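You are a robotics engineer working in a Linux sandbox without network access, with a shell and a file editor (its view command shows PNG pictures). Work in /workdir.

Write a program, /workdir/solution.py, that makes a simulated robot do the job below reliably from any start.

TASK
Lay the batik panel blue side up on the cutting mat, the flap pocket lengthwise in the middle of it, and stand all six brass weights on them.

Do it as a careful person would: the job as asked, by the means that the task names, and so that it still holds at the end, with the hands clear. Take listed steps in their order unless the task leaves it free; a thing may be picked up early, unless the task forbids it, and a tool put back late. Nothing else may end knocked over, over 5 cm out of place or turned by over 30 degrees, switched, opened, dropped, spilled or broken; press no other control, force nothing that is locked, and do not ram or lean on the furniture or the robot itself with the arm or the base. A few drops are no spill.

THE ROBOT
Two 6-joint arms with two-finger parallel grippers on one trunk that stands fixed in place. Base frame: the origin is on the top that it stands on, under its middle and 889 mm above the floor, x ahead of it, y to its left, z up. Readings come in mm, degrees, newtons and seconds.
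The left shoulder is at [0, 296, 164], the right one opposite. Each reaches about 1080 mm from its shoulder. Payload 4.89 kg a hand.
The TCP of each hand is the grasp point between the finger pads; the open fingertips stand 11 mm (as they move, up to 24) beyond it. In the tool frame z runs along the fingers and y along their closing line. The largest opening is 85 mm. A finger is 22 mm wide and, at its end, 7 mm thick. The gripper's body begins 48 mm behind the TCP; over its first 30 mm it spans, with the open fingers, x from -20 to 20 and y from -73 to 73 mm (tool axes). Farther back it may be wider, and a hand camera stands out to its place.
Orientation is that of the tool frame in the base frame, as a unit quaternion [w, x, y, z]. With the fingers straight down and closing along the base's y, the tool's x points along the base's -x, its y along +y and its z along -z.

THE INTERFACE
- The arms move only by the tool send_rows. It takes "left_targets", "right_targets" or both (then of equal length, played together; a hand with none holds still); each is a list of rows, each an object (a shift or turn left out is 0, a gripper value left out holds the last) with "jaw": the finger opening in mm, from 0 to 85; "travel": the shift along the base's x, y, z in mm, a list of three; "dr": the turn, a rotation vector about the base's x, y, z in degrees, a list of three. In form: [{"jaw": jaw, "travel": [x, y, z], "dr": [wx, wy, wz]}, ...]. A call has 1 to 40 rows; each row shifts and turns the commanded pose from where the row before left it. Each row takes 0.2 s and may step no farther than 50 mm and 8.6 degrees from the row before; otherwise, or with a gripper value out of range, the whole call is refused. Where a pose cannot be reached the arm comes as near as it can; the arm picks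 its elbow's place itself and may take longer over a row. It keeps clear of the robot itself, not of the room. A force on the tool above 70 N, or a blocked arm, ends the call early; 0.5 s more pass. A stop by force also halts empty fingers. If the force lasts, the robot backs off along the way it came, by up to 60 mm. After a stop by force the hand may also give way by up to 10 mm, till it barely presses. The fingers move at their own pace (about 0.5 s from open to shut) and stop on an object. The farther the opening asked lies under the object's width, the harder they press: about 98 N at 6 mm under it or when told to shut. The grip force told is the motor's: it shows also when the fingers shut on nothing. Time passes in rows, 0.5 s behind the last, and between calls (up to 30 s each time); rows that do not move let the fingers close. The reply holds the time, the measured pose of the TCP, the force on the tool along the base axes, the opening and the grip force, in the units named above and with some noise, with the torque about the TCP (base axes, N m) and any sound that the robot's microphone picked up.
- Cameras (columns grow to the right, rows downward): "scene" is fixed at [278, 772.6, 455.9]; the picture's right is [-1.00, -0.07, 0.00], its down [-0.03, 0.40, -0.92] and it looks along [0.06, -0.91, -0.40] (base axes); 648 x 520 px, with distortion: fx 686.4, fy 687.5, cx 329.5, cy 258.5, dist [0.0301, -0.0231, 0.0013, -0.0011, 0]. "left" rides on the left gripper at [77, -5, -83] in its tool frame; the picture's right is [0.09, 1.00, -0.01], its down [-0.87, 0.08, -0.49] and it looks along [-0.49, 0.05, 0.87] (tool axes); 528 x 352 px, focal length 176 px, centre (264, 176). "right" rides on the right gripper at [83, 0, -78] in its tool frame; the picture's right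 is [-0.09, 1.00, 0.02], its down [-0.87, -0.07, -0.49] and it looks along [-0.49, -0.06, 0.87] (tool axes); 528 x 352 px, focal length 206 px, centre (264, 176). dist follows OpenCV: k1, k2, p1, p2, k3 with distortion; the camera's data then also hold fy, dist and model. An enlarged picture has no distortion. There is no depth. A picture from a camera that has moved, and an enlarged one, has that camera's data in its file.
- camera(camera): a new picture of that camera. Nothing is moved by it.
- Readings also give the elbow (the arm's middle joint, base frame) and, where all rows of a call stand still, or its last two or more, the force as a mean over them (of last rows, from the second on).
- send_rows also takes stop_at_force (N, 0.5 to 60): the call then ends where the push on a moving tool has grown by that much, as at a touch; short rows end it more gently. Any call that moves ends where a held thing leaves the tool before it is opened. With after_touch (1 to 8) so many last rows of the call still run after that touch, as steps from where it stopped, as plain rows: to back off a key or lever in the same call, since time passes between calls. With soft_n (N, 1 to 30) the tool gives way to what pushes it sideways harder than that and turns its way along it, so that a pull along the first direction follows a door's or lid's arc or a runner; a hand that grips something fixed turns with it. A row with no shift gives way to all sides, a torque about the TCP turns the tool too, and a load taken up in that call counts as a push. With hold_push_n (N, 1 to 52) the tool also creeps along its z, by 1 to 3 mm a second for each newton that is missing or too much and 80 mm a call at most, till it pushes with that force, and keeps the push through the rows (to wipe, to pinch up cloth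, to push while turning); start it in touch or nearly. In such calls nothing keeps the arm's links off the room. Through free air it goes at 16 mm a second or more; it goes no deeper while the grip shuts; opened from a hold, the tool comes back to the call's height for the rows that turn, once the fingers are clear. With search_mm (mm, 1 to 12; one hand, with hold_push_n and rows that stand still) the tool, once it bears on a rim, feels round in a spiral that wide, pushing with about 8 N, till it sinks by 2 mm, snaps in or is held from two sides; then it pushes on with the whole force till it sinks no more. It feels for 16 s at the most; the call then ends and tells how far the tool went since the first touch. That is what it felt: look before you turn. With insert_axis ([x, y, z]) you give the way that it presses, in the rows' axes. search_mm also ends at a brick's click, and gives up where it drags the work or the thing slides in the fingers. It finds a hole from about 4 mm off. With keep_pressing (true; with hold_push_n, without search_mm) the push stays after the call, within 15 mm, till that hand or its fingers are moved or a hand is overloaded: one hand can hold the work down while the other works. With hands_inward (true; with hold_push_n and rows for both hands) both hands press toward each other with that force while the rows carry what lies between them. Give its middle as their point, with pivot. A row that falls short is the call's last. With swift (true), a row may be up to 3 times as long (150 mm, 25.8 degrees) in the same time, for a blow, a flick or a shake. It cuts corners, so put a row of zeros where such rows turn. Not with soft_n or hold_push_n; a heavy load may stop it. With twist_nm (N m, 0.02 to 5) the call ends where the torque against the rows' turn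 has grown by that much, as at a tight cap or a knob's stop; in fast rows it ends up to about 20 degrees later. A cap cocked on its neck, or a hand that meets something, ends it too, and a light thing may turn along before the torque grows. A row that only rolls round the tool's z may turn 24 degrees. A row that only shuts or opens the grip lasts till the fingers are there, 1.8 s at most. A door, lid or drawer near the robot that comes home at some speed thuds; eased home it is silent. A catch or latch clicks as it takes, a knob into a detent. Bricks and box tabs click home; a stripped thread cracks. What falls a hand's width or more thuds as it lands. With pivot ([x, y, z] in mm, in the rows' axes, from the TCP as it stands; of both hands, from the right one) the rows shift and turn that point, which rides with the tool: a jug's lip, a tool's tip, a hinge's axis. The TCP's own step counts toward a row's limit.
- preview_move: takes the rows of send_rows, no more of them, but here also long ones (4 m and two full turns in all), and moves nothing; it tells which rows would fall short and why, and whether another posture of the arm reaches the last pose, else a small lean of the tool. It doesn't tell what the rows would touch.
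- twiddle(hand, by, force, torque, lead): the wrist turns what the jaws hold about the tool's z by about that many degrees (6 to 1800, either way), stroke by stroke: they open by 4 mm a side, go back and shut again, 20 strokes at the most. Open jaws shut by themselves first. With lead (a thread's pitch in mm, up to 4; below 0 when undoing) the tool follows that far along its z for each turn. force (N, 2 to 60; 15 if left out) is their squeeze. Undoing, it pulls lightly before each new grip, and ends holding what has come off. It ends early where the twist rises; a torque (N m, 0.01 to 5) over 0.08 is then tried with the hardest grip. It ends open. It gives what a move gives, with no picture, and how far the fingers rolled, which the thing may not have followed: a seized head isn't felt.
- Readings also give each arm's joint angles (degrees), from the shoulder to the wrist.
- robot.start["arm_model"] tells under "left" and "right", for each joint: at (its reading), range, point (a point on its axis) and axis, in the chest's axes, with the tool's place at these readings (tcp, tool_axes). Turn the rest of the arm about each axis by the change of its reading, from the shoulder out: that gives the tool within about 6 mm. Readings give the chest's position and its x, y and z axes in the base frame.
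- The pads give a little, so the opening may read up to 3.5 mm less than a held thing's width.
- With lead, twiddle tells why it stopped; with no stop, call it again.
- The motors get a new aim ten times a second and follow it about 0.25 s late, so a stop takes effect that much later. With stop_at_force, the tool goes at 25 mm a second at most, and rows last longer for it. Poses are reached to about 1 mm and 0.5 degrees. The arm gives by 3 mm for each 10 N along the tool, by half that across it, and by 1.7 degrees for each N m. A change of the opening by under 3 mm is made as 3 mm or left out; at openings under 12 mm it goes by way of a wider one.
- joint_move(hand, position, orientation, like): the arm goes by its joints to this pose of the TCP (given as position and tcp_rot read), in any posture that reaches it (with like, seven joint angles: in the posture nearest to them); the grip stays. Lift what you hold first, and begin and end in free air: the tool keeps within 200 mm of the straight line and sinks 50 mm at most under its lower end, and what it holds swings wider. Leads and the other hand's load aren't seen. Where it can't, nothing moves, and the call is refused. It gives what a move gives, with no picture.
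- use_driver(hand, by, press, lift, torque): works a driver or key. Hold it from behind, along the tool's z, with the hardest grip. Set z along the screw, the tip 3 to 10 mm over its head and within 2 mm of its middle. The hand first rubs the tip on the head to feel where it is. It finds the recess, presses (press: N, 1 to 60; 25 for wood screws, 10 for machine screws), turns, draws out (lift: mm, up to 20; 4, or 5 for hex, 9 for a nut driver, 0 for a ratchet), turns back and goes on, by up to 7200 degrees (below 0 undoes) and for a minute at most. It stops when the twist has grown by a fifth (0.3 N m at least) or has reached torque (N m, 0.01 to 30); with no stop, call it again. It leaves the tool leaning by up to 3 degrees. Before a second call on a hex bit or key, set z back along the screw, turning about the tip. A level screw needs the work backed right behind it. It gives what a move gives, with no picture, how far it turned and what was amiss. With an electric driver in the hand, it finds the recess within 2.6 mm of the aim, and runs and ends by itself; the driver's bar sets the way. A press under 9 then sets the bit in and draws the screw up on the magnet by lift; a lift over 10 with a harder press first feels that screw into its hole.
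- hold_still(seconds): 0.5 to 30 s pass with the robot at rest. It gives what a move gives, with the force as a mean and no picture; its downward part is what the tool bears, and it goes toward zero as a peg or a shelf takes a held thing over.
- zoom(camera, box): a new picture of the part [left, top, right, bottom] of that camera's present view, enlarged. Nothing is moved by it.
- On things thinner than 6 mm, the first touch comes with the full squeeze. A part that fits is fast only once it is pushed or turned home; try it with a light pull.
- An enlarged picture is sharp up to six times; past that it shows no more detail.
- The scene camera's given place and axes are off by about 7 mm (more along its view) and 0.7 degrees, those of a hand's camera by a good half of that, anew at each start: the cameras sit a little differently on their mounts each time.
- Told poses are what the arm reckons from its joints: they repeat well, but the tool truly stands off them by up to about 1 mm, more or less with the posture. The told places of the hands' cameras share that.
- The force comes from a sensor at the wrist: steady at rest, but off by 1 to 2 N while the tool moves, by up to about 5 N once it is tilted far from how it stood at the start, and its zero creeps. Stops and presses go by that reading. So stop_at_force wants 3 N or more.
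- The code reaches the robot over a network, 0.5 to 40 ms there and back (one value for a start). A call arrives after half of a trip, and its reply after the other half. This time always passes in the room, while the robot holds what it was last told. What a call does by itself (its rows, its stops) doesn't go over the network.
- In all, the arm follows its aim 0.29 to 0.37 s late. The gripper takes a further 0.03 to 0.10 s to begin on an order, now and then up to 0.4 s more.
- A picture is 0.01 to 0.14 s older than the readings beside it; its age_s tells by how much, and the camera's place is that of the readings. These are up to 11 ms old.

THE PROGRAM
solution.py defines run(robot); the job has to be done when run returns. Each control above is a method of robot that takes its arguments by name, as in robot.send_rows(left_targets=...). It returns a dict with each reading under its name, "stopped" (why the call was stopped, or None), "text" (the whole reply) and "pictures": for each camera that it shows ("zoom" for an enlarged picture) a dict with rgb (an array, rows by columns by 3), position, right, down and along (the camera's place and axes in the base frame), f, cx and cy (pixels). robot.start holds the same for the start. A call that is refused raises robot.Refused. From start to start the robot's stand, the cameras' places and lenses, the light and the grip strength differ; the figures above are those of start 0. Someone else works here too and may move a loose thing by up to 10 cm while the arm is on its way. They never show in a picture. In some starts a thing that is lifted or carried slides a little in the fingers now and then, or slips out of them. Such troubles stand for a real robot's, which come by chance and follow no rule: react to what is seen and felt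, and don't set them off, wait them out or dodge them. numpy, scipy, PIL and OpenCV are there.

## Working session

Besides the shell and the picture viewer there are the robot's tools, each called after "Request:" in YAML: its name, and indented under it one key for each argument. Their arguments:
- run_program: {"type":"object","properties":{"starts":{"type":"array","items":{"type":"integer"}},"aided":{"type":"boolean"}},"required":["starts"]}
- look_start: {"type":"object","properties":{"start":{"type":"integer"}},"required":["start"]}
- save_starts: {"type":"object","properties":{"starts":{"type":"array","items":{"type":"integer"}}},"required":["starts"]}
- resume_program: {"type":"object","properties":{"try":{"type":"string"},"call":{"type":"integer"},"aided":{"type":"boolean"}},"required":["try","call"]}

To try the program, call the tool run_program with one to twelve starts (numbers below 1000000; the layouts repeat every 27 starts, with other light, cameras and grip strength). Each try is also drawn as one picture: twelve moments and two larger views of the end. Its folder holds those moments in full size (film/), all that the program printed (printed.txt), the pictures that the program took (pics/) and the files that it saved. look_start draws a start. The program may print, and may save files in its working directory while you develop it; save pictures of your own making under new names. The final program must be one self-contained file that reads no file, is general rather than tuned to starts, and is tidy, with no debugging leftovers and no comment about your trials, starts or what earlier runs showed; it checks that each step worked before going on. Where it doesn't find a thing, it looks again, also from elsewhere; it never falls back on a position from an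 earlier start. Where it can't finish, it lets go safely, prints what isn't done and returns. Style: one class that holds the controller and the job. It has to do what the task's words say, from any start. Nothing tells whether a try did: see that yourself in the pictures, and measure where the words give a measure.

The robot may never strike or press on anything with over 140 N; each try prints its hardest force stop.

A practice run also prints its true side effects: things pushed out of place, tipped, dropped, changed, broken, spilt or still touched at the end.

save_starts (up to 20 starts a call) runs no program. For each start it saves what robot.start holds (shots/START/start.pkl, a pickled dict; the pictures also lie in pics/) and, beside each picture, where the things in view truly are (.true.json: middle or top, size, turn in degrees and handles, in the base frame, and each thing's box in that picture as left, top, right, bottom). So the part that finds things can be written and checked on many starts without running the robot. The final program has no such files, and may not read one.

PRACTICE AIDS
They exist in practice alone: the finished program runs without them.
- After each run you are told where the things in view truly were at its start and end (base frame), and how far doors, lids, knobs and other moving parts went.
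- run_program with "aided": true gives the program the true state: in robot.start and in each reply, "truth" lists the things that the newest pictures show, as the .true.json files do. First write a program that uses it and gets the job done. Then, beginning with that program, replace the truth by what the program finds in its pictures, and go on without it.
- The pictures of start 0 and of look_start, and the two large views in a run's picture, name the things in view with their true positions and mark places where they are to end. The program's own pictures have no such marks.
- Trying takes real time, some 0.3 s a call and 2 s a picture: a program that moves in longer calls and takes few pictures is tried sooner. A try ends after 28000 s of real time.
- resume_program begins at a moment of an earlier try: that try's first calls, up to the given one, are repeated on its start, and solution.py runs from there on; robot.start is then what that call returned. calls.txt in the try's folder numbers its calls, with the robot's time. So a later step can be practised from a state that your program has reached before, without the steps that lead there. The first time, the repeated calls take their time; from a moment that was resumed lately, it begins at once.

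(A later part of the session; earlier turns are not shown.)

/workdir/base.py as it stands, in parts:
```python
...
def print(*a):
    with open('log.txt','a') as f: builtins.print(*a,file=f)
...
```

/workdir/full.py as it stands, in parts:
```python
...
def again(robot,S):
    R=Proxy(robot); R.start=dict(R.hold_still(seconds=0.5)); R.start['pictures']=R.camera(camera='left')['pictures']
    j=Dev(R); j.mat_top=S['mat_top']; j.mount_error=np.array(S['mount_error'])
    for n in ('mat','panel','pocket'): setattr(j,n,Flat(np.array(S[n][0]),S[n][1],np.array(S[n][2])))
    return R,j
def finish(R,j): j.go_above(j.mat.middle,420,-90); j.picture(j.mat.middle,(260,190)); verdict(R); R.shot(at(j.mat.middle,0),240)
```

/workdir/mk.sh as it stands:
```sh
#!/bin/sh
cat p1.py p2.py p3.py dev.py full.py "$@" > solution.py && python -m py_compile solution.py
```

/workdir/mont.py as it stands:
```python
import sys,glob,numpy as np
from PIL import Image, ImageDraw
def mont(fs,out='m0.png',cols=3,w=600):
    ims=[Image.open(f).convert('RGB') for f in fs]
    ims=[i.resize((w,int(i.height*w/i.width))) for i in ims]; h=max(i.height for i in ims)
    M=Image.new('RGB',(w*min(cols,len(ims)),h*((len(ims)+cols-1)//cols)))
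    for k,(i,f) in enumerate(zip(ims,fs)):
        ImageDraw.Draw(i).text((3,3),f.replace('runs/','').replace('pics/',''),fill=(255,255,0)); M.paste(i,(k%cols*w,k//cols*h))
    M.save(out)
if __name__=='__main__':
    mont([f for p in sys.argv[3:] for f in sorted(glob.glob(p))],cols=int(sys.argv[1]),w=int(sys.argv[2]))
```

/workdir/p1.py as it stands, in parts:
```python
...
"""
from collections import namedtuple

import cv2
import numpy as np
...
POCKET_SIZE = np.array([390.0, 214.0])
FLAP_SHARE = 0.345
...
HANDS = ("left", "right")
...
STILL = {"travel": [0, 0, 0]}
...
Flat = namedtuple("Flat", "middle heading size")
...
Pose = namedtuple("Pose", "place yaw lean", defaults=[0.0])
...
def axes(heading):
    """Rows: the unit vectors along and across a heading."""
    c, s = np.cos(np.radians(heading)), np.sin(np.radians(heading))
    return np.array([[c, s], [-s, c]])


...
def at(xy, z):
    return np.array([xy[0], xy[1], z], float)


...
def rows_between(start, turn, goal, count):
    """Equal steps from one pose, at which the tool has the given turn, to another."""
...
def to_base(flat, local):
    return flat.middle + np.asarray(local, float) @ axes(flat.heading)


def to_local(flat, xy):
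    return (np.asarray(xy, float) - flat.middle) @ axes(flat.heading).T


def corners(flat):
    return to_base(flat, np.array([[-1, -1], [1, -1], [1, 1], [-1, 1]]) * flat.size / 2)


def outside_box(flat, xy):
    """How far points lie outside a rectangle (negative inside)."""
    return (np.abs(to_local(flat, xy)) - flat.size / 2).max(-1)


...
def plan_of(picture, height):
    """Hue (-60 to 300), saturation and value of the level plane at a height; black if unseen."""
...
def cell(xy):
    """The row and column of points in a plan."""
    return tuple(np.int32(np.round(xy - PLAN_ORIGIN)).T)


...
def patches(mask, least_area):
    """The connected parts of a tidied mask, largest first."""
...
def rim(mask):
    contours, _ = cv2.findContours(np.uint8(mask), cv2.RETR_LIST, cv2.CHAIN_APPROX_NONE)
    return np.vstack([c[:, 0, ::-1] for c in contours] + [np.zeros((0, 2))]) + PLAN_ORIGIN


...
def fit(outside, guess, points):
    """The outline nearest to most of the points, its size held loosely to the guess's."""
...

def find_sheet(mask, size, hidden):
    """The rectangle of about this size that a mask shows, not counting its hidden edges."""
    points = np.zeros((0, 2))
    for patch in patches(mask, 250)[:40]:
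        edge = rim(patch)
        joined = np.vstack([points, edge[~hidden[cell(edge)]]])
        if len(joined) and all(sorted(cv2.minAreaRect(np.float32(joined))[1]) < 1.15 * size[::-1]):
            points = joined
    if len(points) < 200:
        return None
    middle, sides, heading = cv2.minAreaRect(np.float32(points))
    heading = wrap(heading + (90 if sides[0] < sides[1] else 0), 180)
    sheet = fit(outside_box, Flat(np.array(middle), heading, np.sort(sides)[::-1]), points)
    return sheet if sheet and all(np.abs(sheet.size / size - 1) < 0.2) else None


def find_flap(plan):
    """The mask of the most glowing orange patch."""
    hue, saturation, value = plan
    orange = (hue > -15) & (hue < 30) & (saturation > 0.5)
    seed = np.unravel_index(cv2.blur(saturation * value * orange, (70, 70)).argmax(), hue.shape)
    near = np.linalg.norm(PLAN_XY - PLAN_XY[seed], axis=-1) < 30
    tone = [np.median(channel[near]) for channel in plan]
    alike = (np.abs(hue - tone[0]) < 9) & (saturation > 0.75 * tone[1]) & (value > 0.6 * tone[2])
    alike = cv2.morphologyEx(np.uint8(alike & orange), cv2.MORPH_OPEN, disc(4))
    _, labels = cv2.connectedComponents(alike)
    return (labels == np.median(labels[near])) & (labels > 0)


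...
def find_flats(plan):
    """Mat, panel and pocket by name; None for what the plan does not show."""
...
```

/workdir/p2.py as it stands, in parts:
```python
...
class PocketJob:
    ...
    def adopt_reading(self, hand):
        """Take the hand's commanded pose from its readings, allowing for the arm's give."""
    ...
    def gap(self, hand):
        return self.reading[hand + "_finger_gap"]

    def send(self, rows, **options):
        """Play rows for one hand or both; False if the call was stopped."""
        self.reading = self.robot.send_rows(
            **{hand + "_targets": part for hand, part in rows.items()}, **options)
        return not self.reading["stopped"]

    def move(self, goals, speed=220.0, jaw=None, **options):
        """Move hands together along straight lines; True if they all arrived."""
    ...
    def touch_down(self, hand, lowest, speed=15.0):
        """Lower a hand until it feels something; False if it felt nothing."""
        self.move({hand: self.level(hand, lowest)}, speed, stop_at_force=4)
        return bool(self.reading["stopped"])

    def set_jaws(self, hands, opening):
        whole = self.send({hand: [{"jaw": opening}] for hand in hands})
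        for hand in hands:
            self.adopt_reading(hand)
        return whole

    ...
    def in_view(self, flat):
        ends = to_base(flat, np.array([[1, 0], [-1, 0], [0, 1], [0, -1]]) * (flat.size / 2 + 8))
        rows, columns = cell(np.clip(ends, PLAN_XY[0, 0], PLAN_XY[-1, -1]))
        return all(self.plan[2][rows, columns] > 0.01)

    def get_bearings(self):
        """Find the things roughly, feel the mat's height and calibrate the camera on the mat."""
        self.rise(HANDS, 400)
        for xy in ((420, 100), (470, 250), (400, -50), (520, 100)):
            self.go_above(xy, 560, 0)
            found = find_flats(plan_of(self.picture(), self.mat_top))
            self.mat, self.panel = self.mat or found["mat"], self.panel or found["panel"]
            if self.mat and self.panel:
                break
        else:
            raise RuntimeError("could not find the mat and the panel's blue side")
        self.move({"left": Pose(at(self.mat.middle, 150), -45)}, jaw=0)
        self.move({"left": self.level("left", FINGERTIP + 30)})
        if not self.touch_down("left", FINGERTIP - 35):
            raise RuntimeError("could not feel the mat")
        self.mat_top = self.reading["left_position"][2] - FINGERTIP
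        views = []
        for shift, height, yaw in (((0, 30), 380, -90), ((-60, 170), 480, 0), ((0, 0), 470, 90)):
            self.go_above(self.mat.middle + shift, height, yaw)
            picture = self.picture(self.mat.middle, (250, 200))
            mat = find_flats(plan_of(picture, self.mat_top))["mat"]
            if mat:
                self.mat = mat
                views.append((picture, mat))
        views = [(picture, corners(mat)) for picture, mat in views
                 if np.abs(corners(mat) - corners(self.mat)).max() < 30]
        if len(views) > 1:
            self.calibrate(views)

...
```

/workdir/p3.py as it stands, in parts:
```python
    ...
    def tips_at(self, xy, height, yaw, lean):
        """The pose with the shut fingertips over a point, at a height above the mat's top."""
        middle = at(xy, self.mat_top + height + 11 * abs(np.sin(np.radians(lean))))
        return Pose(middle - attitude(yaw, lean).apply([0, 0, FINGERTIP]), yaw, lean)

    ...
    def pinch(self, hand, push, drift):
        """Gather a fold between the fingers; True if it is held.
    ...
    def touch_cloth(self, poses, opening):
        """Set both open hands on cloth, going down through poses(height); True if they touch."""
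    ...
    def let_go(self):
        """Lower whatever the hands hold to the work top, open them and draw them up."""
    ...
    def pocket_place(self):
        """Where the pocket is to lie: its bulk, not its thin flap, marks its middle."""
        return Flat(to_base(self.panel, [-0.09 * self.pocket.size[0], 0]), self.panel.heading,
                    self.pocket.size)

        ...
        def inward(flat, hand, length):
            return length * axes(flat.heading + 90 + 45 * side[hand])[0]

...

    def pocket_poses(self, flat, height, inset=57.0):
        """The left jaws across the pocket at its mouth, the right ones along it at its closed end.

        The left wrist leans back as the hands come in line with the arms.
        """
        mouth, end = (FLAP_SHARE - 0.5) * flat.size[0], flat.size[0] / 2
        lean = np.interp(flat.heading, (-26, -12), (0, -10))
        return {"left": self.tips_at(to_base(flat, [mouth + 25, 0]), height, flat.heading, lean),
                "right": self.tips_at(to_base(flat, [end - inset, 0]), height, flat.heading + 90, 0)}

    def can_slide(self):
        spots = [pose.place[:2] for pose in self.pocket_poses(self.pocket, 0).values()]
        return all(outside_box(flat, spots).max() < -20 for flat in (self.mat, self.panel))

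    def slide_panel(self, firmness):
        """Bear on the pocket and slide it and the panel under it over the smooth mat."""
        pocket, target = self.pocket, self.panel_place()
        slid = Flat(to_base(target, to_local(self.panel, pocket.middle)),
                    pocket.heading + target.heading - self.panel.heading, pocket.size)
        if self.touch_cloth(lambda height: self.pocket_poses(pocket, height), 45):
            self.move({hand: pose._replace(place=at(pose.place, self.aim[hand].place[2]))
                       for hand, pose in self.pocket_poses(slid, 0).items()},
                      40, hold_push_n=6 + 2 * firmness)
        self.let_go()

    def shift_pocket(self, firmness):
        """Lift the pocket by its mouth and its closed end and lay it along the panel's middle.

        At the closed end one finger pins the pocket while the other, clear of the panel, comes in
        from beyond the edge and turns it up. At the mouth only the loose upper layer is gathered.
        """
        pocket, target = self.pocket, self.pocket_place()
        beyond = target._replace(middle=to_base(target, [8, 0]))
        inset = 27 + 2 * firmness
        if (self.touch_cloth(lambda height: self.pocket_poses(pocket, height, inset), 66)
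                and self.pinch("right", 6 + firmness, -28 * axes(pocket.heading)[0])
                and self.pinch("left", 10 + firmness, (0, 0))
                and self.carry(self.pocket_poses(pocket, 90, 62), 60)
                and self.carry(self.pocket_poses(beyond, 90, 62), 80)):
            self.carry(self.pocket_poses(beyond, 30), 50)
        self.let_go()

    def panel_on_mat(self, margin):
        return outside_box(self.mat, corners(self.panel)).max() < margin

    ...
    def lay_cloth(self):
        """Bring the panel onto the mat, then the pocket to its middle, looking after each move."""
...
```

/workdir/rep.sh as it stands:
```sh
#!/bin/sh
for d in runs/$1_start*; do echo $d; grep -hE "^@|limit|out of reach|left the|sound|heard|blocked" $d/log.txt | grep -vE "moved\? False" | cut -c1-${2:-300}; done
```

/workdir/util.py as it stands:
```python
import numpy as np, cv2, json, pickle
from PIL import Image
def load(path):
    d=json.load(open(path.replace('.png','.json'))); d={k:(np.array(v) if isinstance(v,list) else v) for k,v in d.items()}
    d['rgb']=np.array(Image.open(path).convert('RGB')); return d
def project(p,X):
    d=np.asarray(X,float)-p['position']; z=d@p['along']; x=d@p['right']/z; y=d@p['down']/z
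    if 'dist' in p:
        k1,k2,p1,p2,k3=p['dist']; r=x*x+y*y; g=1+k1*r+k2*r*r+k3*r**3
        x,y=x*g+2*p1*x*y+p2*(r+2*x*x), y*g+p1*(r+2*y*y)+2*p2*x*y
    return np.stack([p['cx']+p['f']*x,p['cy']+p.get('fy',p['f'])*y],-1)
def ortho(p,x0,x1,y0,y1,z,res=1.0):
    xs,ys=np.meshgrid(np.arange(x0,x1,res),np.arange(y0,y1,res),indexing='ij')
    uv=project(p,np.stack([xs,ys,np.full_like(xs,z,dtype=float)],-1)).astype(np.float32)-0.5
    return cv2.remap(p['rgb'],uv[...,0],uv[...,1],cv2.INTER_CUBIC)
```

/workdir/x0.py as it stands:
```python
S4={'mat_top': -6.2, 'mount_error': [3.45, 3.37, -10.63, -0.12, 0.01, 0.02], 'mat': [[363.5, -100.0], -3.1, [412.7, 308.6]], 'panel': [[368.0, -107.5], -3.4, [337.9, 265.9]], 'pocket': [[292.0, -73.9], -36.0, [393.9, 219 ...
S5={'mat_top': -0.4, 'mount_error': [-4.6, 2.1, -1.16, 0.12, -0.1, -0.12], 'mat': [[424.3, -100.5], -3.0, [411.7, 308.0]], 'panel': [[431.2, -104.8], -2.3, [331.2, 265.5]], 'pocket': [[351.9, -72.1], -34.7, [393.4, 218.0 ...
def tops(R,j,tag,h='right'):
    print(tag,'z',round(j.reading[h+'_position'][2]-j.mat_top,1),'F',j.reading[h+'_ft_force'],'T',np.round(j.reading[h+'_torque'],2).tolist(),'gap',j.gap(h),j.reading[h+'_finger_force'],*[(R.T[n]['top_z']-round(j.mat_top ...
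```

View /workdir/m0.png

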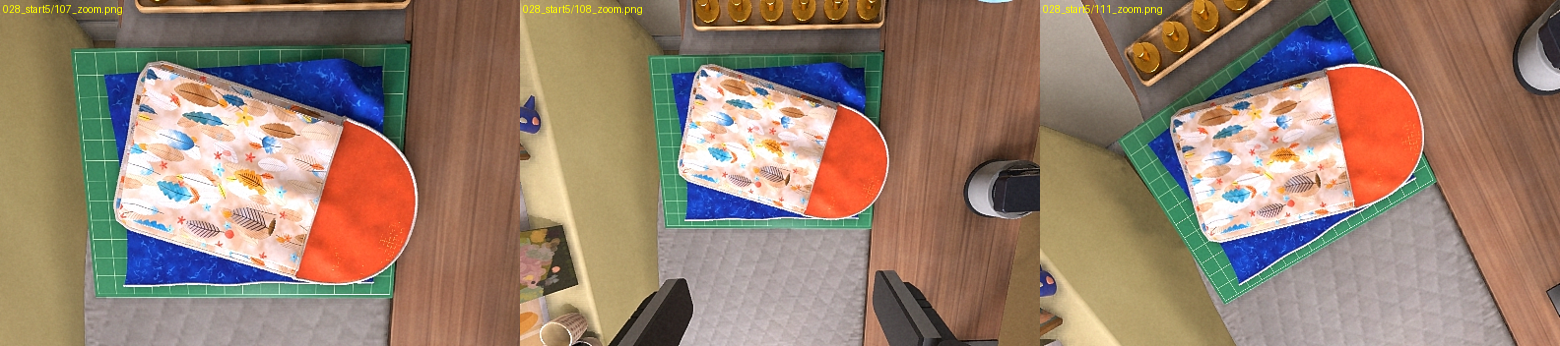

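```bash
cd /workdir && cp p1.py p1_old.py && python - <<'EOF'
s=open('p1.py').read()
old=s[s.index('def find_sheet('):s.index('def find_flap(')]
new='''def boxes_round(points, size):
    """The rectangles of about this size that hold the points and touch them with two sides."""
    boxes = []
    for heading in range(-90, 90, 2):
        local = points @ axes(heading).T
        low, high = local.min(0), local.max(0)
        sides = np.maximum(high - low, 0.97 * size)
        if all(sides < 1.15 * size):
            boxes += [Flat(np.array(middle) @ axes(heading), heading, sides)
                      for middle in product(*zip(low + sides / 2, high - sides / 2))]
    return boxes


def find_sheet(mask, size, hidden):
    """The rectangle of about this size that a mask shows, not counting its hidden edges."""
    points = np.zeros((0, 2))
    for patch in patches(mask, 250)[:40]:
        edge = rim(patch)
        joined = np.vstack([points, edge[~hidden[cell(edge)]]])
        if len(joined) and boxes_round(joined, size):
            points = joined
    if len(points) < 200:
        return None
    guess = min(boxes_round(points, size),
                key=lambda box: np.minimum(-outside_box(box, points), 15).mean())
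    if np.ptp(to_local(guess, points)[:, 0]) < 0.8 * size[0]:
        return None
    sheet = fit(outside_box, guess, points)
    return sheet if sheet and all(np.abs(sheet.size / size - 1) < 0.2) else None


'''
s=s.replace(old,new).replace("from collections import namedtuple\n","from collections import namedtuple\nfrom itertools import product\n")
open('p1.py','w').write(s)
EOF
cat > t4.py <<'EOF'
import glob,re,sys,ast,time,numpy as np
import p1,p1_old
from util import load
from multiprocessing import Pool
np.set_printoptions(precision=0,suppress=True)
def one(d):
    import cv2; cv2.setNumThreads(1)
    S=ast.literal_eval(re.search(r'STATE \d+ (.*)',open(d+'/log.txt').read()).group(1)); top=S['mat_top']; out=[]; n=0
    for f in sorted(glob.glob(d+'/pics/*zoom.png')+glob.glob(d+'/pics/00[1-9]_left.png')):
        p=load(f)
        if p['position'][2]<300 or p['position'][1]>700: continue
        plan=p1.plan_of(p,top); A=p1_old.find_flats(plan); B=p1.find_flats(plan); n+=1
        for k in ('mat','panel'):
            a,b=A[k],B[k]
            if bool(a)!=bool(b) or (a and np.abs(p1.corners(a)-p1.corners(b)).max()>3):
                sh=lambda v: v and f"{v.middle}{v.heading:.0f}{v.size}"
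                out.append(f"{d[5:]} {f[-12:-9]} {k} old {sh(a)} new {sh(b)}"+(f" ref {np.array(S['mat'][0])}" if k=='mat' else ''))
    return n,out
if __name__=='__main__':
    with Pool(4) as P: r=P.map(one,sorted(glob.glob('runs/027_start*')+glob.glob('runs/028_start*')))
    print(sum(x[0] for x in r),'pictures'); L=[l for x in r for l in x[1]]; print(len(L)); print(*L[:70],sep='\n')
EOF
nproc; time python t4.py
```

```text
2
276 pictures
117
027_start13 015 panel old None new [479. 211.]-8[334. 258.]
027_start13 019 panel old None new [479. 211.]-7[329. 258.]
027_start13 023 panel old None new [486. 209.]-8[333. 258.]
027_start13 026 panel old None new [486. 210.]-8[334. 258.]
027_start13 030 mat old None new [ 406. -113.]-6[406. 301.] ref [ 401. -118.]
027_start13 117 mat old None new [ 397. -120.]-6[403. 301.] ref [ 401. -118.]
027_start13 117 panel old None new [ 400. -125.]-4[325. 258.]
027_start13 208 panel old [ 423. -125.]-5[287. 261.] new [ 403. -123.]-5[328. 261.]
027_start2 020 panel old None new [472. 289.]-2[331. 258.]
027_start2 023 panel old None new [470. 292.]-2[328. 258.]
027_start2 027 panel old None new [470. 292.]-2[328. 258.]
027_start2 030 mat old None new [431. -31.]-3[405. 301.] ref [431. -40.]
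027_start2 116 mat old None new [429. -47.]-3[407. 301.] ref [431. -40.]
027_start2 116 panel old None new [431. -47.]-0[328. 258.]
027_start2 207 panel old [453. -44.]-1[292. 264.] new [436. -44.]-1[328. 264.]
027_start2 210 panel old [453. -45.]-1[292. 264.] new [435. -44.]-1[328. 264.]
027_start30 020 panel old None new [421. 230.]-2[329. 258.]
027_start30 030 mat old None new [ 382. -103.]-1[405. 301.] ref [ 377. -104.]
027_start30 118 mat old None new [ 372. -104.]-1[403. 301.] ref [ 377. -104.]
027_start30 118 panel old None new [ 378. -110.]2[329. 258.]
027_start30 208 panel old [ 399. -106.]1[289. 263.] new [ 380. -106.]1[328. 263.]
027_start30 212 panel old [ 399. -106.]1[290. 263.] new [ 380. -106.]1[328. 263.]
027_start31 015 panel old None new [412. 232.]-2[341. 258.]
027_start31 019 panel old None new [409. 239.]-2[335. 258.]
027_start31 117 mat old None new [ 366. -103.]-3[411. 301.] ref [362. -98.]
027_start31 117 panel old None new [ 364. -105.]-1[340. 258.]
027_start31 178 mat old None new [ 366. -103.]-3[411. 301.] ref [362. -98.]
027_start31 178 panel old None new [ 363. -104.]-1[339. 258.]
027_start31 181 mat old None new [369. -96.]-3[410. 301.] ref [362. -98.]
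027_start31 181 panel old None new [ 368. -101.]-2[328. 258.]
027_start31 228 panel old [ 386. -102.]-2[297. 268.] new [ 371. -102.]-2[328. 268.]
027_start31 231 mat old None new [ 366. -103.]-3[410. 301.] ref [362. -98.]
027_start31 231 panel old None new [ 360. -105.]-1[338. 258.]
027_start31 235 mat old None new [369. -97.]-3[410. 301.] ref [362. -98.]
027_start31 235 panel old None new [ 368. -101.]-2[328. 258.]
027_start31 238 panel old [ 387. -102.]-2[297. 267.] new [ 371. -102.]-2[328. 267.]
027_start32 019 panel old None new [488. 231.]-4[335. 258.]
027_start32 030 mat old None new [431. -97.]-3[412. 301.] ref [ 425. -101.]
027_start32 117 mat old None new [ 420. -105.]-3[412. 301.] ref [ 425. -101.]
027_start32 117 panel old None new [ 424. -109.]-1[338. 258.]
027_start32 207 panel old [ 447. -106.]-1[298. 268.] new [ 432. -106.]-1[328. 268.]
027_start32 211 mat old None new [ 420. -105.]-3[412. 301.] ref [ 425. -101.]
027_start32 214 mat old None new [420. -98.]-3[413. 301.] ref [ 425. -101.]
027_start32 214 panel old None new [ 428. -106.]-2[328. 258.]
027_start32 217 panel old [ 446. -106.]-1[296. 267.] new [ 431. -106.]-1[328. 267.]
027_start34 020 panel old None new [436. 176.]-6[338. 258.]
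027_start34 030 mat old None new [ 365. -156.]-4[412. 301.] ref [ 371. -157.]
027_start34 116 mat old None new [ 374. -161.]-4[414. 301.] ref [ 371. -157.]
027_start34 116 panel old None new [ 367. -159.]-0[339. 258.]
027_start34 210 mat old None new [ 374. -161.]-4[414. 301.] ref [ 371. -157.]
027_start34 210 panel old None new [ 366. -159.]-0[340. 258.]
027_start34 229 panel old [ 390. -155.]-1[300. 270.] new [ 376. -155.]-1[328. 270.]
027_start34 232 panel old [ 390. -155.]-1[298. 269.] new [ 375. -155.]-1[328. 269.]
027_start36 016 panel old None new [483. 221.]-11[328. 258.]
027_start36 023 panel old None new [485. 228.]-11[328. 258.]
027_start36 027 panel old None new [485. 228.]-11[328. 258.]
027_start36 030 mat old None new [385. -78.]-10[398. 301.] ref [386. -86.]
027_start36 117 mat old None new [385. -90.]-10[406. 301.] ref [386. -86.]
027_start36 117 panel old None new [387. -95.]-8[327. 258.]
027_start36 208 panel old [411. -96.]-9[292. 264.] new [393. -93.]-9[328. 264.]
027_start36 211 panel old [411. -96.]-9[292. 264.] new [393. -93.]-9[328. 264.]
027_start38 020 panel old None new [442. 231.]7[326. 258.]
027_start38 118 mat old None new [ 449. -105.]8[399. 301.] ref [ 453. -106.]
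027_start38 118 panel old None new [ 453. -107.]10[323. 258.]
027_start38 212 mat old None new [ 450. -105.]8[399. 301.] ref [ 453. -106.]
027_start38 212 panel old None new [ 452. -108.]10[326. 258.]
027_start38 215 mat old None new [450. -96.]8[399. 301.] ref [ 453. -106.]
027_start38 215 panel old None new [ 451. -101.]8[318. 258.]
027_start5 019 panel old None new [482. 233.]-4[336. 258.]
027_start5 030 mat old None new [ 424. -102.]-3[411. 301.] ref [ 425. -100.]
real	1m1.667s
user	1m50.867s
sys	0m4.933s
```

```bash
cd /workdir && sed -i "s/print(\*L\[:70\],sep='\\\\n')/print(*[l for l in L if 'new None' in l or (l[:3]=='028' and ('old None' not in l or 'start5 1' in l))],sep='\\\\n')/" t4.py && python t4.py; grep STATE runs/028_start4/log.txt | sed -n '2p;4p'; grep STATE runs/028_start11/log.txt | sed -n '3p;5p'
python - <<'EOF'
s=open('p2.py').read()
s=s.replace('''            mat = find_flats(plan_of(picture, self.mat_top))["mat"]
            if mat:
''','''            self.plan = plan_of(picture, self.mat_top)
            mat = find_flats(self.plan)["mat"]
            if mat and self.in_view(mat):
''')
open('p2.py','w').write(s)
EOF
```

```text
276 pictures
117
028_start0 019 panel old [480. 221.]-2[337. 239.] new [480. 224.]-2[337. 244.]
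028_start2 094 mat old [432. -34.]-3[407. 300.] new [432. -36.]-3[407. 304.] ref [431. -40.]
028_start5 104 panel old None new [ 415. -106.]-1[340. 266.]
028_start5 107 panel old None new [ 416. -106.]-1[340. 266.]
028_start5 108 panel old None new [ 415. -106.]-1[340. 265.]
028_start5 111 panel old None new [ 412. -107.]-1[339. 265.]
028_start5 112 panel old None new [ 412. -107.]-1[338. 264.]
028_start5 116 panel old None new [ 409. -101.]-1[338. 265.]
028_start5 117 panel old None new [ 409. -101.]-1[338. 265.]
028_start5 120 panel old None new [412. -94.]-1[341. 267.]
STATE 56 {'mat_top': -5.899999999999999, 'mount_error': [3.45, 3.41, -10.39, -0.11, 0.01, -0.01], 'mat': [[363.4, -100.1], -3.0, [412.6, 308.3]], 'panel': [[371.9, -109.5], -3.4, [331.7, 266.0]], 'pocket': [[292.3, -76.8], -35.7, [393.4, 219.6]]}
STATE 107 {'mat_top': -5.899999999999999, 'mount_error': [3.45, 3.41, -10.39, -0.11, 0.01, -0.01], 'mat': [[367.3, -102.0], -2.9, [411.0, 308.1]], 'panel': [[367.4, -101.9], -2.2, [331.4, 265.5]], 'pocket': [[293.1, -63.7], -30.2, [391.2, 219.0]]}
STATE 86 {'mat_top': -2.1000000000000014, 'mount_error': [2.44, -1.97, -1.66, 0.11, 0.0, -0.07], 'mat': [[453.6, -104.4], 8.2, [410.9, 308.2]], 'panel': [[446.2, -106.3], 8.5, [337.3, 266.3]], 'pocket': [[435.5, -104.1], 4.8, [396.3, 216.3]]}
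STATE 136 {'mat_top': -2.1000000000000014, 'mount_error': [2.44, -1.97, -1.66, 0.11, 0.0, -0.07], 'mat': [[453.4, -104.4], 8.2, [410.7, 308.2]], 'panel': [[453.4, -104.9], 8.2, [336.0, 265.1]], 'pocket': [[445.1, -103.6], 3.0, [395.8, 216.2]]}
```

```bash
cd /workdir && cat >> x0.py <<'EOF'
A56={'mat_top': -5.9, 'mount_error': [3.45, 3.41, -10.39, -0.11, 0.01, -0.01], 'mat': [[363.4, -100.1], -3.0, [412.6, 308.3]], 'panel': [[371.9, -109.5], -3.4, [331.7, 266.0]], 'pocket': [[292.3, -76.8], -35.7, [393.4, 219.6]]}
A107={'mat_top': -5.9, 'mount_error': [3.45, 3.41, -10.39, -0.11, 0.01, -0.01], 'mat': [[367.3, -102.0], -2.9, [411.0, 308.1]], 'panel': [[367.4, -101.9], -2.2, [331.4, 265.5]], 'pocket': [[293.1, -63.7], -30.2, [391.2, 219.0]]}
B86={'mat_top': -2.1, 'mount_error': [2.44, -1.97, -1.66, 0.11, 0.0, -0.07], 'mat': [[453.6, -104.4], 8.2, [410.9, 308.2]], 'panel': [[446.2, -106.3], 8.5, [337.3, 266.3]], 'pocket': [[435.5, -104.1], 4.8, [396.3, 216.3]]}
EOF
cat > x1.py <<'EOF'
def run(robot):
    R,j=again(robot,A107); P=j.pocket; h='left'; u=axes(P.heading)[0]; mouth=(FLAP_SHARE-0.5)*P.size[0]
    def poses(flat,height,ll,rl,a,b):
        return {"left": j.tips_at(to_base(flat, [mouth + a, 0]), height, flat.heading-90, ll),
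                "right": j.tips_at(to_base(flat, [195 - b, 0]), height, flat.heading + 90, rl)}
    j.move({'left':Pose([270,0,200],-110)}); j.move({'right':Pose([480,-220,200],55)})
    for ll,rl in ((0,0),(-8,0),(-8,-8),(-12,-12),(-16,-16)):
        out=''
        for x in (335,430):
            for y in (-180,-90,10):
                for hd in (-42,-25,-10,0,10):
                    Q=poses(Flat(np.array([x,y]),hd,POCKET_SIZE),40,ll,rl,38,60)
                    out+='.' if 'every row is in reach' in robot.preview_move(**{h+'_targets':rows_between(j.aim[h],j.turn[h],Q[h],6) for h in HANDS})['text'] else 'X'
                out+=' '
        print(ll,rl,out)
    pose=lambda z,d=0: {h:poses(P,z,0,0,16+d,0)[h]}
    j.move(pose(120),jaw=52); j.move(pose(30)); j.move(pose(18),60); j.touch_down(h,j.mat_top+5); tops(R,j,'touch',h)
    shot=lambda: R.shot(at(to_base(P,[mouth+20,0]),20),110); shot()
    for jaw in (52,38,24,10):
        d=at(u*(j.gap(h)-jaw)/4,0).tolist()
        j.send({h:[STILL,{'jaw':(j.gap(h)+jaw)/2,'travel':d},{'jaw':jaw,'travel':d},STILL]},hold_push_n=6); j.adopt_reading(h); tops(R,j,jaw,h)
        if jaw<50: shot()
    ease = j.reading[h + "_position"][2] + 2.5 - j.aim[h].place[2]
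    j.send({h: [{"travel": [0, 0, float(ease)]}, STILL, STILL]})
    j.set_jaws([h],0); tops(R,j,'shut',h); shot()
    j.move(pose(60,21),60); tops(R,j,60,h); shot()
EOF
./mk.sh x0.py x1.py
```

```text
(no output)
```

Request:
resume_program:
  try: "runs/028_start4"
  call: 107
  aided: true

```text
start 4: the program ran to its end; ended at 213 s after 172 calls; force stops 0; side effects: pocket is still touched; picture: runs/029_start4/film.png
truly, at the start (base frame, mm): batik panel middle [412.0, 235.0, -8.0], its own corners [[256.0, 380.0, -9.0], [232.0, 109.0, -8.0], [575.0, 95.0, -8.0], [595.0, 357.0, -8.0]], 100% lying open; flap pocket middle [363.0, 244.0, -5.0], its own corners [[265.0, 416.0, -8.0], [168.0, 274.0, -8.0], [422.0, 83.0, -6.0], [534.0, 247.0, -5.0]], 100% lying open; brass pattern weight middle [180.0, -321.0, 9.0], turned 163.0 degrees; brass pattern weight middle [233.0, -322.0, 9.0], turned -91.0 degrees; brass pattern weight middle [286.0, -323.0, 9.0], turned -91.0 degrees; brass pattern weight middle [339.0, -325.0, 9.0], turned -91.0 degrees; brass pattern weight middle [392.0, -326.0, 9.0], turned -91.0 degrees; brass pattern weight middle [445.0, -327.0, 9.0], turned -91.0 degrees; green cutting mat middle [362.0, -98.0, -8.0], turned -93.0 degrees; small spray bottle middle [314.0, -520.0, 103.0], turned -71.0 degrees; wooden weight tray middle [313.0, -324.0, -5.0], turned -91.0 degrees
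truly, at the end (base frame, mm): batik panel middle [367.0, -103.0, -4.0], its own corners [[214.0, 44.0, -4.0], [195.0, -213.0, -5.0], [526.0, -246.0, -4.0], [552.0, 14.0, -4.0]], 100% lying open; flap pocket middle [321.0, -84.0, 20.0], its own corners [[246.0, 58.0, 24.0], [181.0, -97.0, -3.0], [372.0, -233.0, -2.0], [479.0, -66.0, -2.0]], 90% lying open; brass pattern weight middle [180.0, -321.0, 9.0], turned 163.0 degrees; brass pattern weight middle [233.0, -322.0, 9.0], turned -91.0 degrees; brass pattern weight middle [286.0, -323.0, 9.0], turned -91.0 degrees; brass pattern weight middle [339.0, -325.0, 9.0], turned -91.0 degrees; brass pattern weight middle [392.0, -326.0, 9.0], turned -91.0 degrees; brass pattern weight middle [445.0, -327.0, 9.0], turned -91.0 degrees; green cutting mat middle [366.0, -100.0, -8.0], turned -93.0 degrees; wooden weight tray middle [313.0, -324.0, -5.0], turned -91.0 degrees; small spray bottle middle [314.0, -520.0, 103.0], turned -71.0 degrees
0 0 ..XXX ...XX ....X ..XXX ..XXX ...XX 
-8 0 ...XX ..... ..... ...XX ..... ..... 
-8 -8 ..... ..... ..... ....X ..... ..... 
-12 -12 ..... ..... ..... ..... ..... ..... 
-16 -16 ..... ..... ..... ..... ..... ..... 
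touch z 25.1 F [-0.9, 0.3, 3.1] T [-0.01, -0.06, 0.02] gap 52.0 0.0 (15.0, 1.0, [365, -98]) (16.0, 1.0, [322, -81])
52 z 24.7 F [-1.3, 0.9, 5.3] T [-0.04, -0.13, 0.03] gap 52.0 0.7 (15.0, 1.0, [365, -98]) (16.0, 1.0, [322, -81])
38 z 26.4 F [-3.2, 1.3, 8.6] T [-0.04, -0.12, 0.04] gap 38.0 2.0 (16.0, 1.0, [363, -98]) (30.0, 1.0, [321, -81])
24 z 27.8 F [-3.2, 0.7, 8.7] T [-0.05, -0.11, 0.03] gap 23.2 0.8 (16.0, 1.0, [363, -99]) (48.0, 1.0, [324, -83])
10 z 28.5 F [-3.0, 1.7, 6.4] T [-0.1, -0.08, 0.02] gap 11.2 14.2 (16.0, 1.0, [365, -102]) (58.0, 0.99, [329, -87])
shut z 31.8 F [-0.8, -0.2, 1.9] T [-0.06, -0.16, 0.02] gap 3.6 23.0 (16.0, 1.0, [367, -103]) (58.0, 0.99, [329, -88])
60 z 84.2 F [-0.5, 0.1, 0.4] T [-0.05, -0.07, 0.02] gap 3.6 23.0 (16.0, 1.0, [367, -103]) (102.0, 0.9, [321, -84])
```

```bash
cd /workdir && python mont.py 3 460 $(ls runs/029_start4/pics/*zoom.png | tail -6)
```

```text
(no output)
```

View /workdir/m0.png

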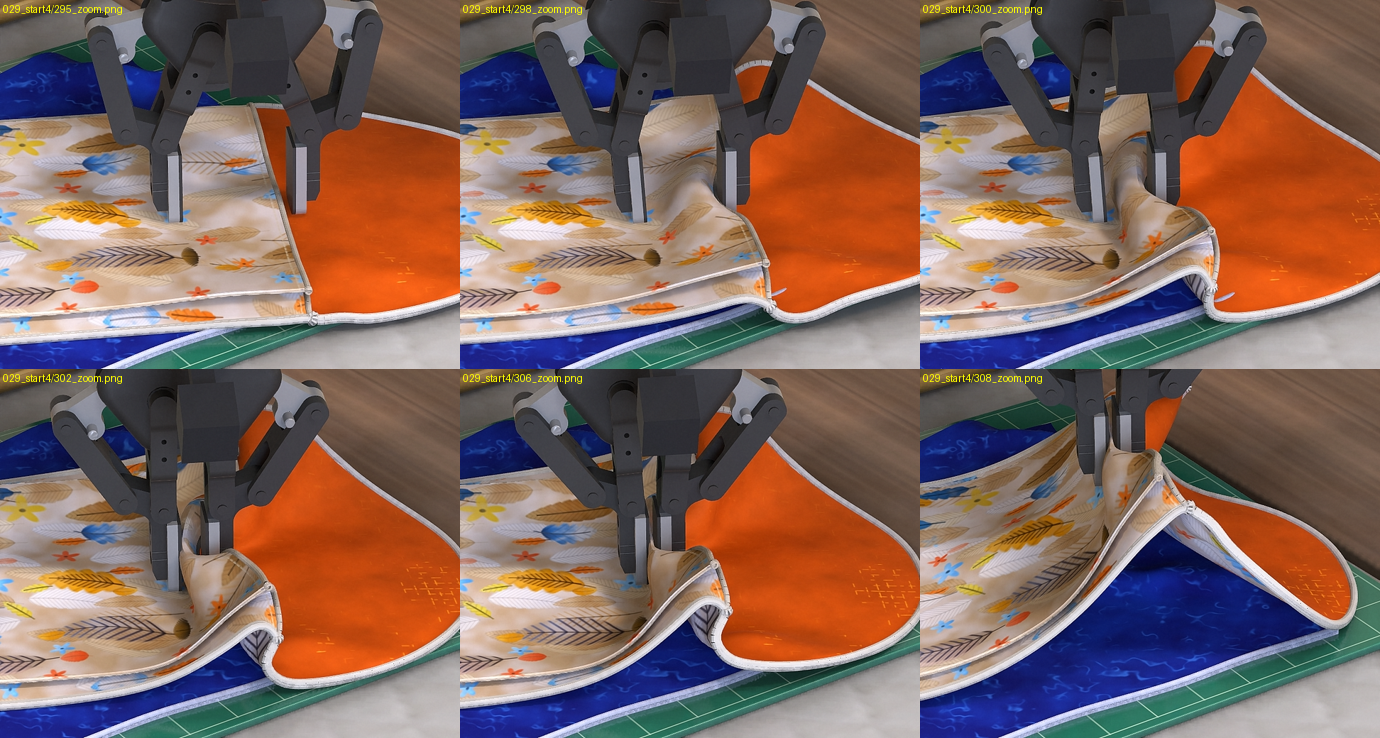

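```bash
cd /workdir && cp p3.py p3_cross.py && python - <<'EOF'
s=open('p3.py').read()
old=s[s.index('    def pocket_poses('):s.index('    def can_slide(')]
new='''    def pocket_poses(self, flat, height, gathered=0.0):
        """The jaws astride the pocket's mouth (left) and closed end (right), or further inward.

        The wrists lean apart as the hands come in line with the arms.
        """
        grips = {"left": ((FLAP_SHARE - 0.5) * flat.size[0] + 19 + gathered, -90),
                 "right": (flat.size[0] / 2 - 24 - gathered, 90)}
        lean = np.interp(flat.heading, (-26, 0), (0, -12))
        return {hand: self.tips_at(to_base(flat, [along, 0]), height, flat.heading + turn, lean)
                for hand, (along, turn) in grips.items()}

'''
s=s.replace(old,new)
s=s.replace("self.pocket_poses(self.pocket, 0).values()","self.pocket_poses(self.pocket, 0, 25).values()").replace("self.pocket_poses(pocket, height), 45)","self.pocket_poses(pocket, height, 25), 45)").replace("self.pocket_poses(slid, 0).items()","self.pocket_poses(slid, 0, 25).items()")
old=s[s.index('    def shift_pocket('):s.index('    def panel_on_mat(')]
new='''    def shift_pocket(self, firmness):
        """Lift the pocket by its mouth and its closed end and lay it along the panel's middle.

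        Each hand pins the pocket with one finger. The other comes in from beyond the edge and turns
        it up; as it bears on nothing, the panel is not gathered too.
        """
        pocket, target = self.pocket, self.pocket_place()
        drift = 25 * axes(pocket.heading)[0]
        if (self.touch_cloth(lambda height: self.pocket_poses(pocket, height, 2 * firmness), 60)
                and self.pinch("right", 6 + firmness, -drift)
                and self.pinch("left", 6 + firmness, drift)
                and self.carry(self.pocket_poses(pocket, 70, 28), 60)
                and self.carry(self.pocket_poses(target, 70, 28), 80)):
            self.carry(self.pocket_poses(target, 25, 26), 50)
        self.let_go()

'''
s=s.replace(old,new)
open('p3.py','w').write(s)
EOF
cat > x1.py <<'EOF'
def run(robot):
    t=robot.start['t']; S=B86 if robot.start['left_position'][0]>360 else A56 if t<120 else A107
    R,j=again(robot,S); j.count=5
    c=j.carry
    def carry(*a,**k):
        r=c(*a,**k); R.shot(at(j.mat.middle,30),260); return r
    j.carry=carry
    try: j.lay_cloth()
    except RuntimeError as e: print(e)
    finish(R,j)
EOF
./mk.sh x0.py x1.py; grep -B8 "^STATE 86" runs/028_start11/log.txt | grep "^#" | cut -c1-80
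```

```text
#80 t137.1 (2) r [388.7, -470.3, 449.4] F[-0.2, -1.0, -0.5] g49.6/0 
#81 t140.2 (2) l [464.4, 4.4, 367.9] F[-0.2, 0.0, 0.2] g85.2/0 
#84 t142.3 (1) l [437.7, 18.8, 367.4] F[-0.6, 0.1, -0.2] g85.2/0 
```

Request:
resume_program:
  try: "runs/028_start4"
  call: 107
  aided: true

```text
start 4: the program ran to its end; ended at 303 s after 86 calls; force stops 0; side effects: none; picture: runs/030_start4/film.png
truly, at the start (base frame, mm): batik panel middle [412.0, 235.0, -8.0], its own corners [[256.0, 380.0, -9.0], [232.0, 109.0, -8.0], [575.0, 95.0, -8.0], [595.0, 357.0, -8.0]], 100% lying open; flap pocket middle [363.0, 244.0, -5.0], its own corners [[265.0, 416.0, -8.0], [168.0, 274.0, -8.0], [422.0, 83.0, -6.0], [534.0, 247.0, -5.0]], 100% lying open; brass pattern weight middle [180.0, -321.0, 9.0], turned 163.0 degrees; brass pattern weight middle [233.0, -322.0, 9.0], turned -91.0 degrees; brass pattern weight middle [286.0, -323.0, 9.0], turned -91.0 degrees; brass pattern weight middle [339.0, -325.0, 9.0], turned -91.0 degrees; brass pattern weight middle [392.0, -326.0, 9.0], turned -91.0 degrees; brass pattern weight middle [445.0, -327.0, 9.0], turned -91.0 degrees; green cutting mat middle [362.0, -98.0, -8.0], turned -93.0 degrees; small spray bottle middle [314.0, -520.0, 103.0], turned -71.0 degrees; wooden weight tray middle [313.0, -324.0, -5.0], turned -91.0 degrees
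truly, at the end (base frame, mm): batik panel middle [361.0, -92.0, -3.0], its own corners [[211.0, 58.0, -4.0], [188.0, -200.0, -4.0], [515.0, -239.0, -3.0], [549.0, 20.0, -4.0]], 100% lying open; flap pocket middle [370.0, -99.0, 5.0], its own corners [[201.0, -30.0, 1.0], [251.0, -194.0, 3.0], [494.0, -204.0, 2.0], [509.0, -7.0, -2.0]], 98% lying open; brass pattern weight middle [180.0, -321.0, 9.0], turned 163.0 degrees; brass pattern weight middle [233.0, -322.0, 9.0], turned -91.0 degrees; brass pattern weight middle [286.0, -323.0, 9.0], turned -91.0 degrees; brass pattern weight middle [339.0, -325.0, 9.0], turned -91.0 degrees; brass pattern weight middle [392.0, -326.0, 9.0], turned -91.0 degrees; brass pattern weight middle [445.0, -327.0, 9.0], turned -91.0 degrees; green cutting mat middle [370.0, -101.0, -8.0], turned -93.0 degrees; wooden weight tray middle [313.0, -324.0, -5.0], turned -91.0 degrees; small spray bottle middle [314.0, -520.0, 103.0], turned -71.0 degrees
could not make out the panel and pocket
```

```bash
cd /workdir && ./rep.sh 030 130; python mont.py 3 460 $(ls runs/030_start4/pics/*zoom.png | tail -7 | sed -n '1,3p;5,7p')
```

```text
runs/030_start4
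@ see 8 panel [ 0.2 -0.6] 0.8 [332.3 265.3] pocket [-75.4  35.5] -28.0 [392. 219.]
@ shift_pocket 0
@ pinch 19 right True 6.8 44.3 (15.0, 1.0) (35.0, 1.0)
@ pinch 21 left True 4.0 44.2 (16.0, 1.0) (64.0, 0.89)
@ see 41 panel [-2.9  1.9] 0.2 [333.6 266.4] pocket [-22.4  -8. ] 3.6 [362.4 221.1]
@ shift_pocket 0
@ pinch 52 right True 6.0 52.0 (13.0, 1.0) (49.0, 0.93)
@ pinch 54 left True 6.0 48.0 (78.0, 0.88) (64.0, 0.76)
@ VERDICT overhang -5.0 pocket [ 9.7 -5.9] 8.0 open 1.0 0.98 tops 18.0 54.0 W [(-153, -248, 1, 0), (-100, -243, 1, 0), (-47, -238,
```

View /workdir/m0.png

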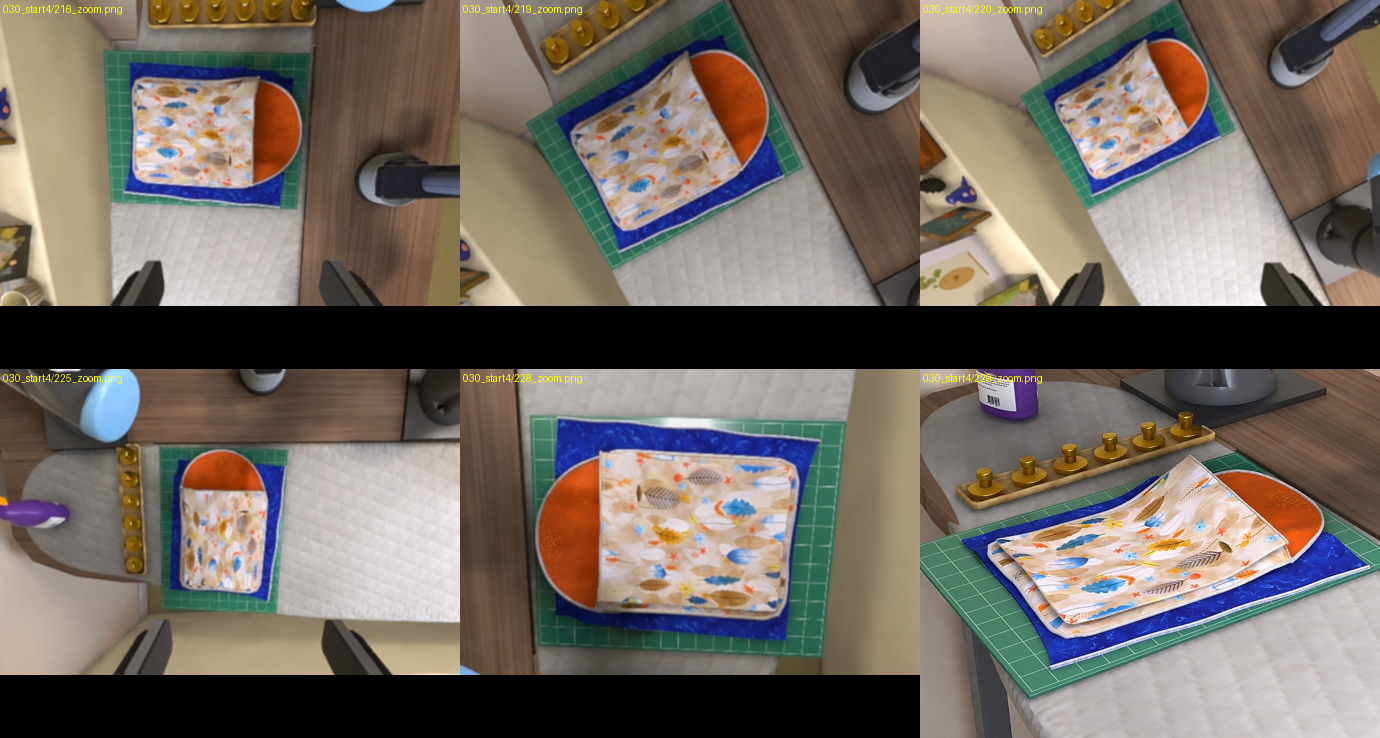

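```bash
cd /workdir && cp p3.py p3_length.py && cp p3_cross.py p3.py && cat > x1.py <<'EOF'
def run(robot):
    t=robot.start['t']; S=B86 if robot.start['left_position'][0]>360 else A56 if t<120 else A107
    R,j=again(robot,S); P=j.pocket; h='left'; mouth=(FLAP_SHARE-0.5)*P.size[0]; j.wary=False
    shot=lambda: R.shot(at(to_base(P,[mouth+20,0]),20),130)
    shot()
    j.touch_cloth(lambda z: j.pocket_poses(P,z,27),66); j.pinch('right',6,-28*axes(P.heading)[0]); tops(R,j,'right')
    for push in (3,4.5,6,8):
        ok=j.pinch(h,push,(0,0)); tops(R,j,push,h); shot()
        if ok: break
        j.move({h:j.pocket_poses(P,20)[h]},60,jaw=66); j.touch_down(h,j.mat_top+5)
    print(j.carry(j.pocket_poses(P,90,62),60)); tops(R,j,'up',h); shot()
EOF
./mk.sh x0.py x1.py
```

```text
(no output)
```

Request:
resume_program:
  try: "runs/028_start4"
  call: 107
  aided: true

```text
start 4: the program ran to its end; ended at 211 s after 18 calls; force stops 0; side effects: pocket is still touched; picture: runs/031_start4/film.png
truly, at the start (base frame, mm): batik panel middle [412.0, 235.0, -8.0], its own corners [[256.0, 380.0, -9.0], [232.0, 109.0, -8.0], [575.0, 95.0, -8.0], [595.0, 357.0, -8.0]], 100% lying open; flap pocket middle [363.0, 244.0, -5.0], its own corners [[265.0, 416.0, -8.0], [168.0, 274.0, -8.0], [422.0, 83.0, -6.0], [534.0, 247.0, -5.0]], 100% lying open; brass pattern weight middle [180.0, -321.0, 9.0], turned 163.0 degrees; brass pattern weight middle [233.0, -322.0, 9.0], turned -91.0 degrees; brass pattern weight middle [286.0, -323.0, 9.0], turned -91.0 degrees; brass pattern weight middle [339.0, -325.0, 9.0], turned -91.0 degrees; brass pattern weight middle [392.0, -326.0, 9.0], turned -91.0 degrees; brass pattern weight middle [445.0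, -327.0, 9.0], turned -91.0 degrees; green cutting mat middle [362.0, -98.0, -8.0], turned -93.0 degrees; small spray bottle middle [314.0, -520.0, 103.0], turned -71.0 degrees; wooden weight tray middle [313.0, -324.0, -5.0], turned -91.0 degrees
truly, at the end (base frame, mm): batik panel middle [358.0, -92.0, 31.0], its own corners [[191.0, 11.0, 56.0], [199.0, -152.0, -5.0], [519.0, -229.0, -4.0], [509.0, 33.0, -4.0]], 79% lying open; flap pocket middle [318.0, -79.0, 72.0], its own corners [[194.0, 45.0, 40.0], [156.0, -70.0, 43.0], [373.0, -221.0, 93.0], [470.0, -55.0, 94.0]], 75% lying open; brass pattern weight middle [180.0, -321.0, 9.0], turned 163.0 degrees; brass pattern weight middle [233.0, -322.0, 9.0], turned -91.0 degrees; brass pattern weight middle [286.0, -323.0, 9.0], turned -91.0 degrees; brass pattern weight middle [339.0, -325.0, 9.0], turned -91.0 degrees; brass pattern weight middle [392.0, -326.0, 9.0], turned -91.0 degrees; brass pattern weight middle [445.0, -327.0, 9.0], turned -91.0 degrees; green cutting mat middle [369.0, -101.0, -8.0], turned -93.0 degrees; wooden weight tray middle [313.0, -324.0, -5.0], turned -91.0 degrees; small spray bottle middle [314.0, -520.0, 103.0], turned -71.0 degrees
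right z 30.4 F [0.7, -0.9, 0.8] T [0.06, -0.02, -0.03] gap 4.0 74.5 (15.0, 1.0, [370, -101]) (47.0, 1.0, [324, -82])
3 z 32.6 F [0.9, -0.9, 2.6] T [0.0, -0.03, -0.01] gap 6.4 52.1 (33.0, 0.94, [364, -98]) (47.0, 0.89, [321, -82])
True
up z 114.2 F [-1.3, -1.2, -0.5] T [0.17, -0.15, 0.01] gap 6.4 51.3 (105.0, 0.79, [358, -92]) (131.0, 0.75, [318, -79])
```

Request:
resume_program:
  try: "runs/028_start11"
  call: 86
  aided: true

```text
start 11: the program ran to its end; ended at 172 s after 18 calls; force stops 0; side effects: pocket is still touched; picture: runs/032_start11/film.png
truly, at the start (base frame, mm): batik panel middle [451.0, 240.0, -5.0], its own corners [[273.0, 357.0, -5.0], [294.0, 86.0, -5.0], [635.0, 128.0, -5.0], [611.0, 390.0, -5.0]], 100% lying open; flap pocket middle [401.0, 240.0, -1.0], its own corners [[276.0, 394.0, -5.0], [204.0, 238.0, -5.0], [486.0, 92.0, -3.0], [570.0, 272.0, -1.0]], 100% lying open; brass pattern weight middle [314.0, -347.0, 12.0], turned 91.0 degrees; brass pattern weight middle [367.0, -340.0, 12.0], turned -82.0 degrees; brass pattern weight middle [419.0, -332.0, 12.0], turned -82.0 degrees; brass pattern weight middle [471.0, -324.0, 12.0], turned -82.0 degrees; brass pattern weight middle [524.0, -317.0, 12.0], turned -82.0 degrees; brass pattern weight middle [576.0, -309.0, 12.0], turned -82.0 degrees; green cutting mat middle [453.0, -105.0, -4.0], turned -82.0 degrees; wooden weight tray middle [445.0, -328.0, -1.0], turned -82.0 degrees; small spray bottle middle [212.0, -531.0, 106.0], turned -34.0 degrees
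truly, at the end (base frame, mm): batik panel middle [435.0, -103.0, 44.0], its own corners [[267.0, -43.0, 18.0], [298.0, -191.0, -1.0], [601.0, -208.0, -1.0], [557.0, 49.0, -1.0]], 67% lying open; flap pocket middle [468.0, -101.0, 74.0], its own corners [[304.0, -61.0, 47.0], [312.0, -155.0, 31.0], [601.0, -187.0, 88.0], [585.0, 5.0, 84.0]], 76% lying open; brass pattern weight middle [314.0, -347.0, 12.0], turned 91.0 degrees; brass pattern weight middle [367.0, -340.0, 12.0], turned -82.0 degrees; brass pattern weight middle [419.0, -332.0, 12.0], turned -82.0 degrees; brass pattern weight middle [471.0, -324.0, 12.0], turned -82.0 degrees; brass pattern weight middle [524.0, -317.0, 12.0], turned -82.0 degrees; brass pattern weight middle [576.0, -309.0, 12.0], turned -82.0 degrees; green cutting mat middle [453.0, -105.0, -4.0], turned -82.0 degrees; wooden weight tray middle [445.0, -328.0, -1.0], turned -82.0 degrees
right z 31.1 F [1.9, -0.8, 2.7] T [0.17, -0.06, 0.02] gap 2.9 25.0 (16.0, 1.0, [446, -106]) (40.0, 1.0, [470, -100])
3 z 32.1 F [0.4, -0.6, 2.4] T [0.1, 0.1, 0.02] gap 7.6 17.6 (46.0, 0.89, [442, -107]) (48.0, 0.89, [470, -102])
True
up z 115.6 F [-0.8, -0.2, -0.4] T [0.05, -0.07, -0.02] gap 7.6 16.8 (105.0, 0.67, [435, -103]) (125.0, 0.76, [468, -101])
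```

```bash
cd /workdir && python mont.py 3 440 $(ls runs/031_start4/pics/*zoom.png | tail -3) $(ls runs/032_start11/pics/*zoom.png | tail -3)
```

```text
(no output)
```

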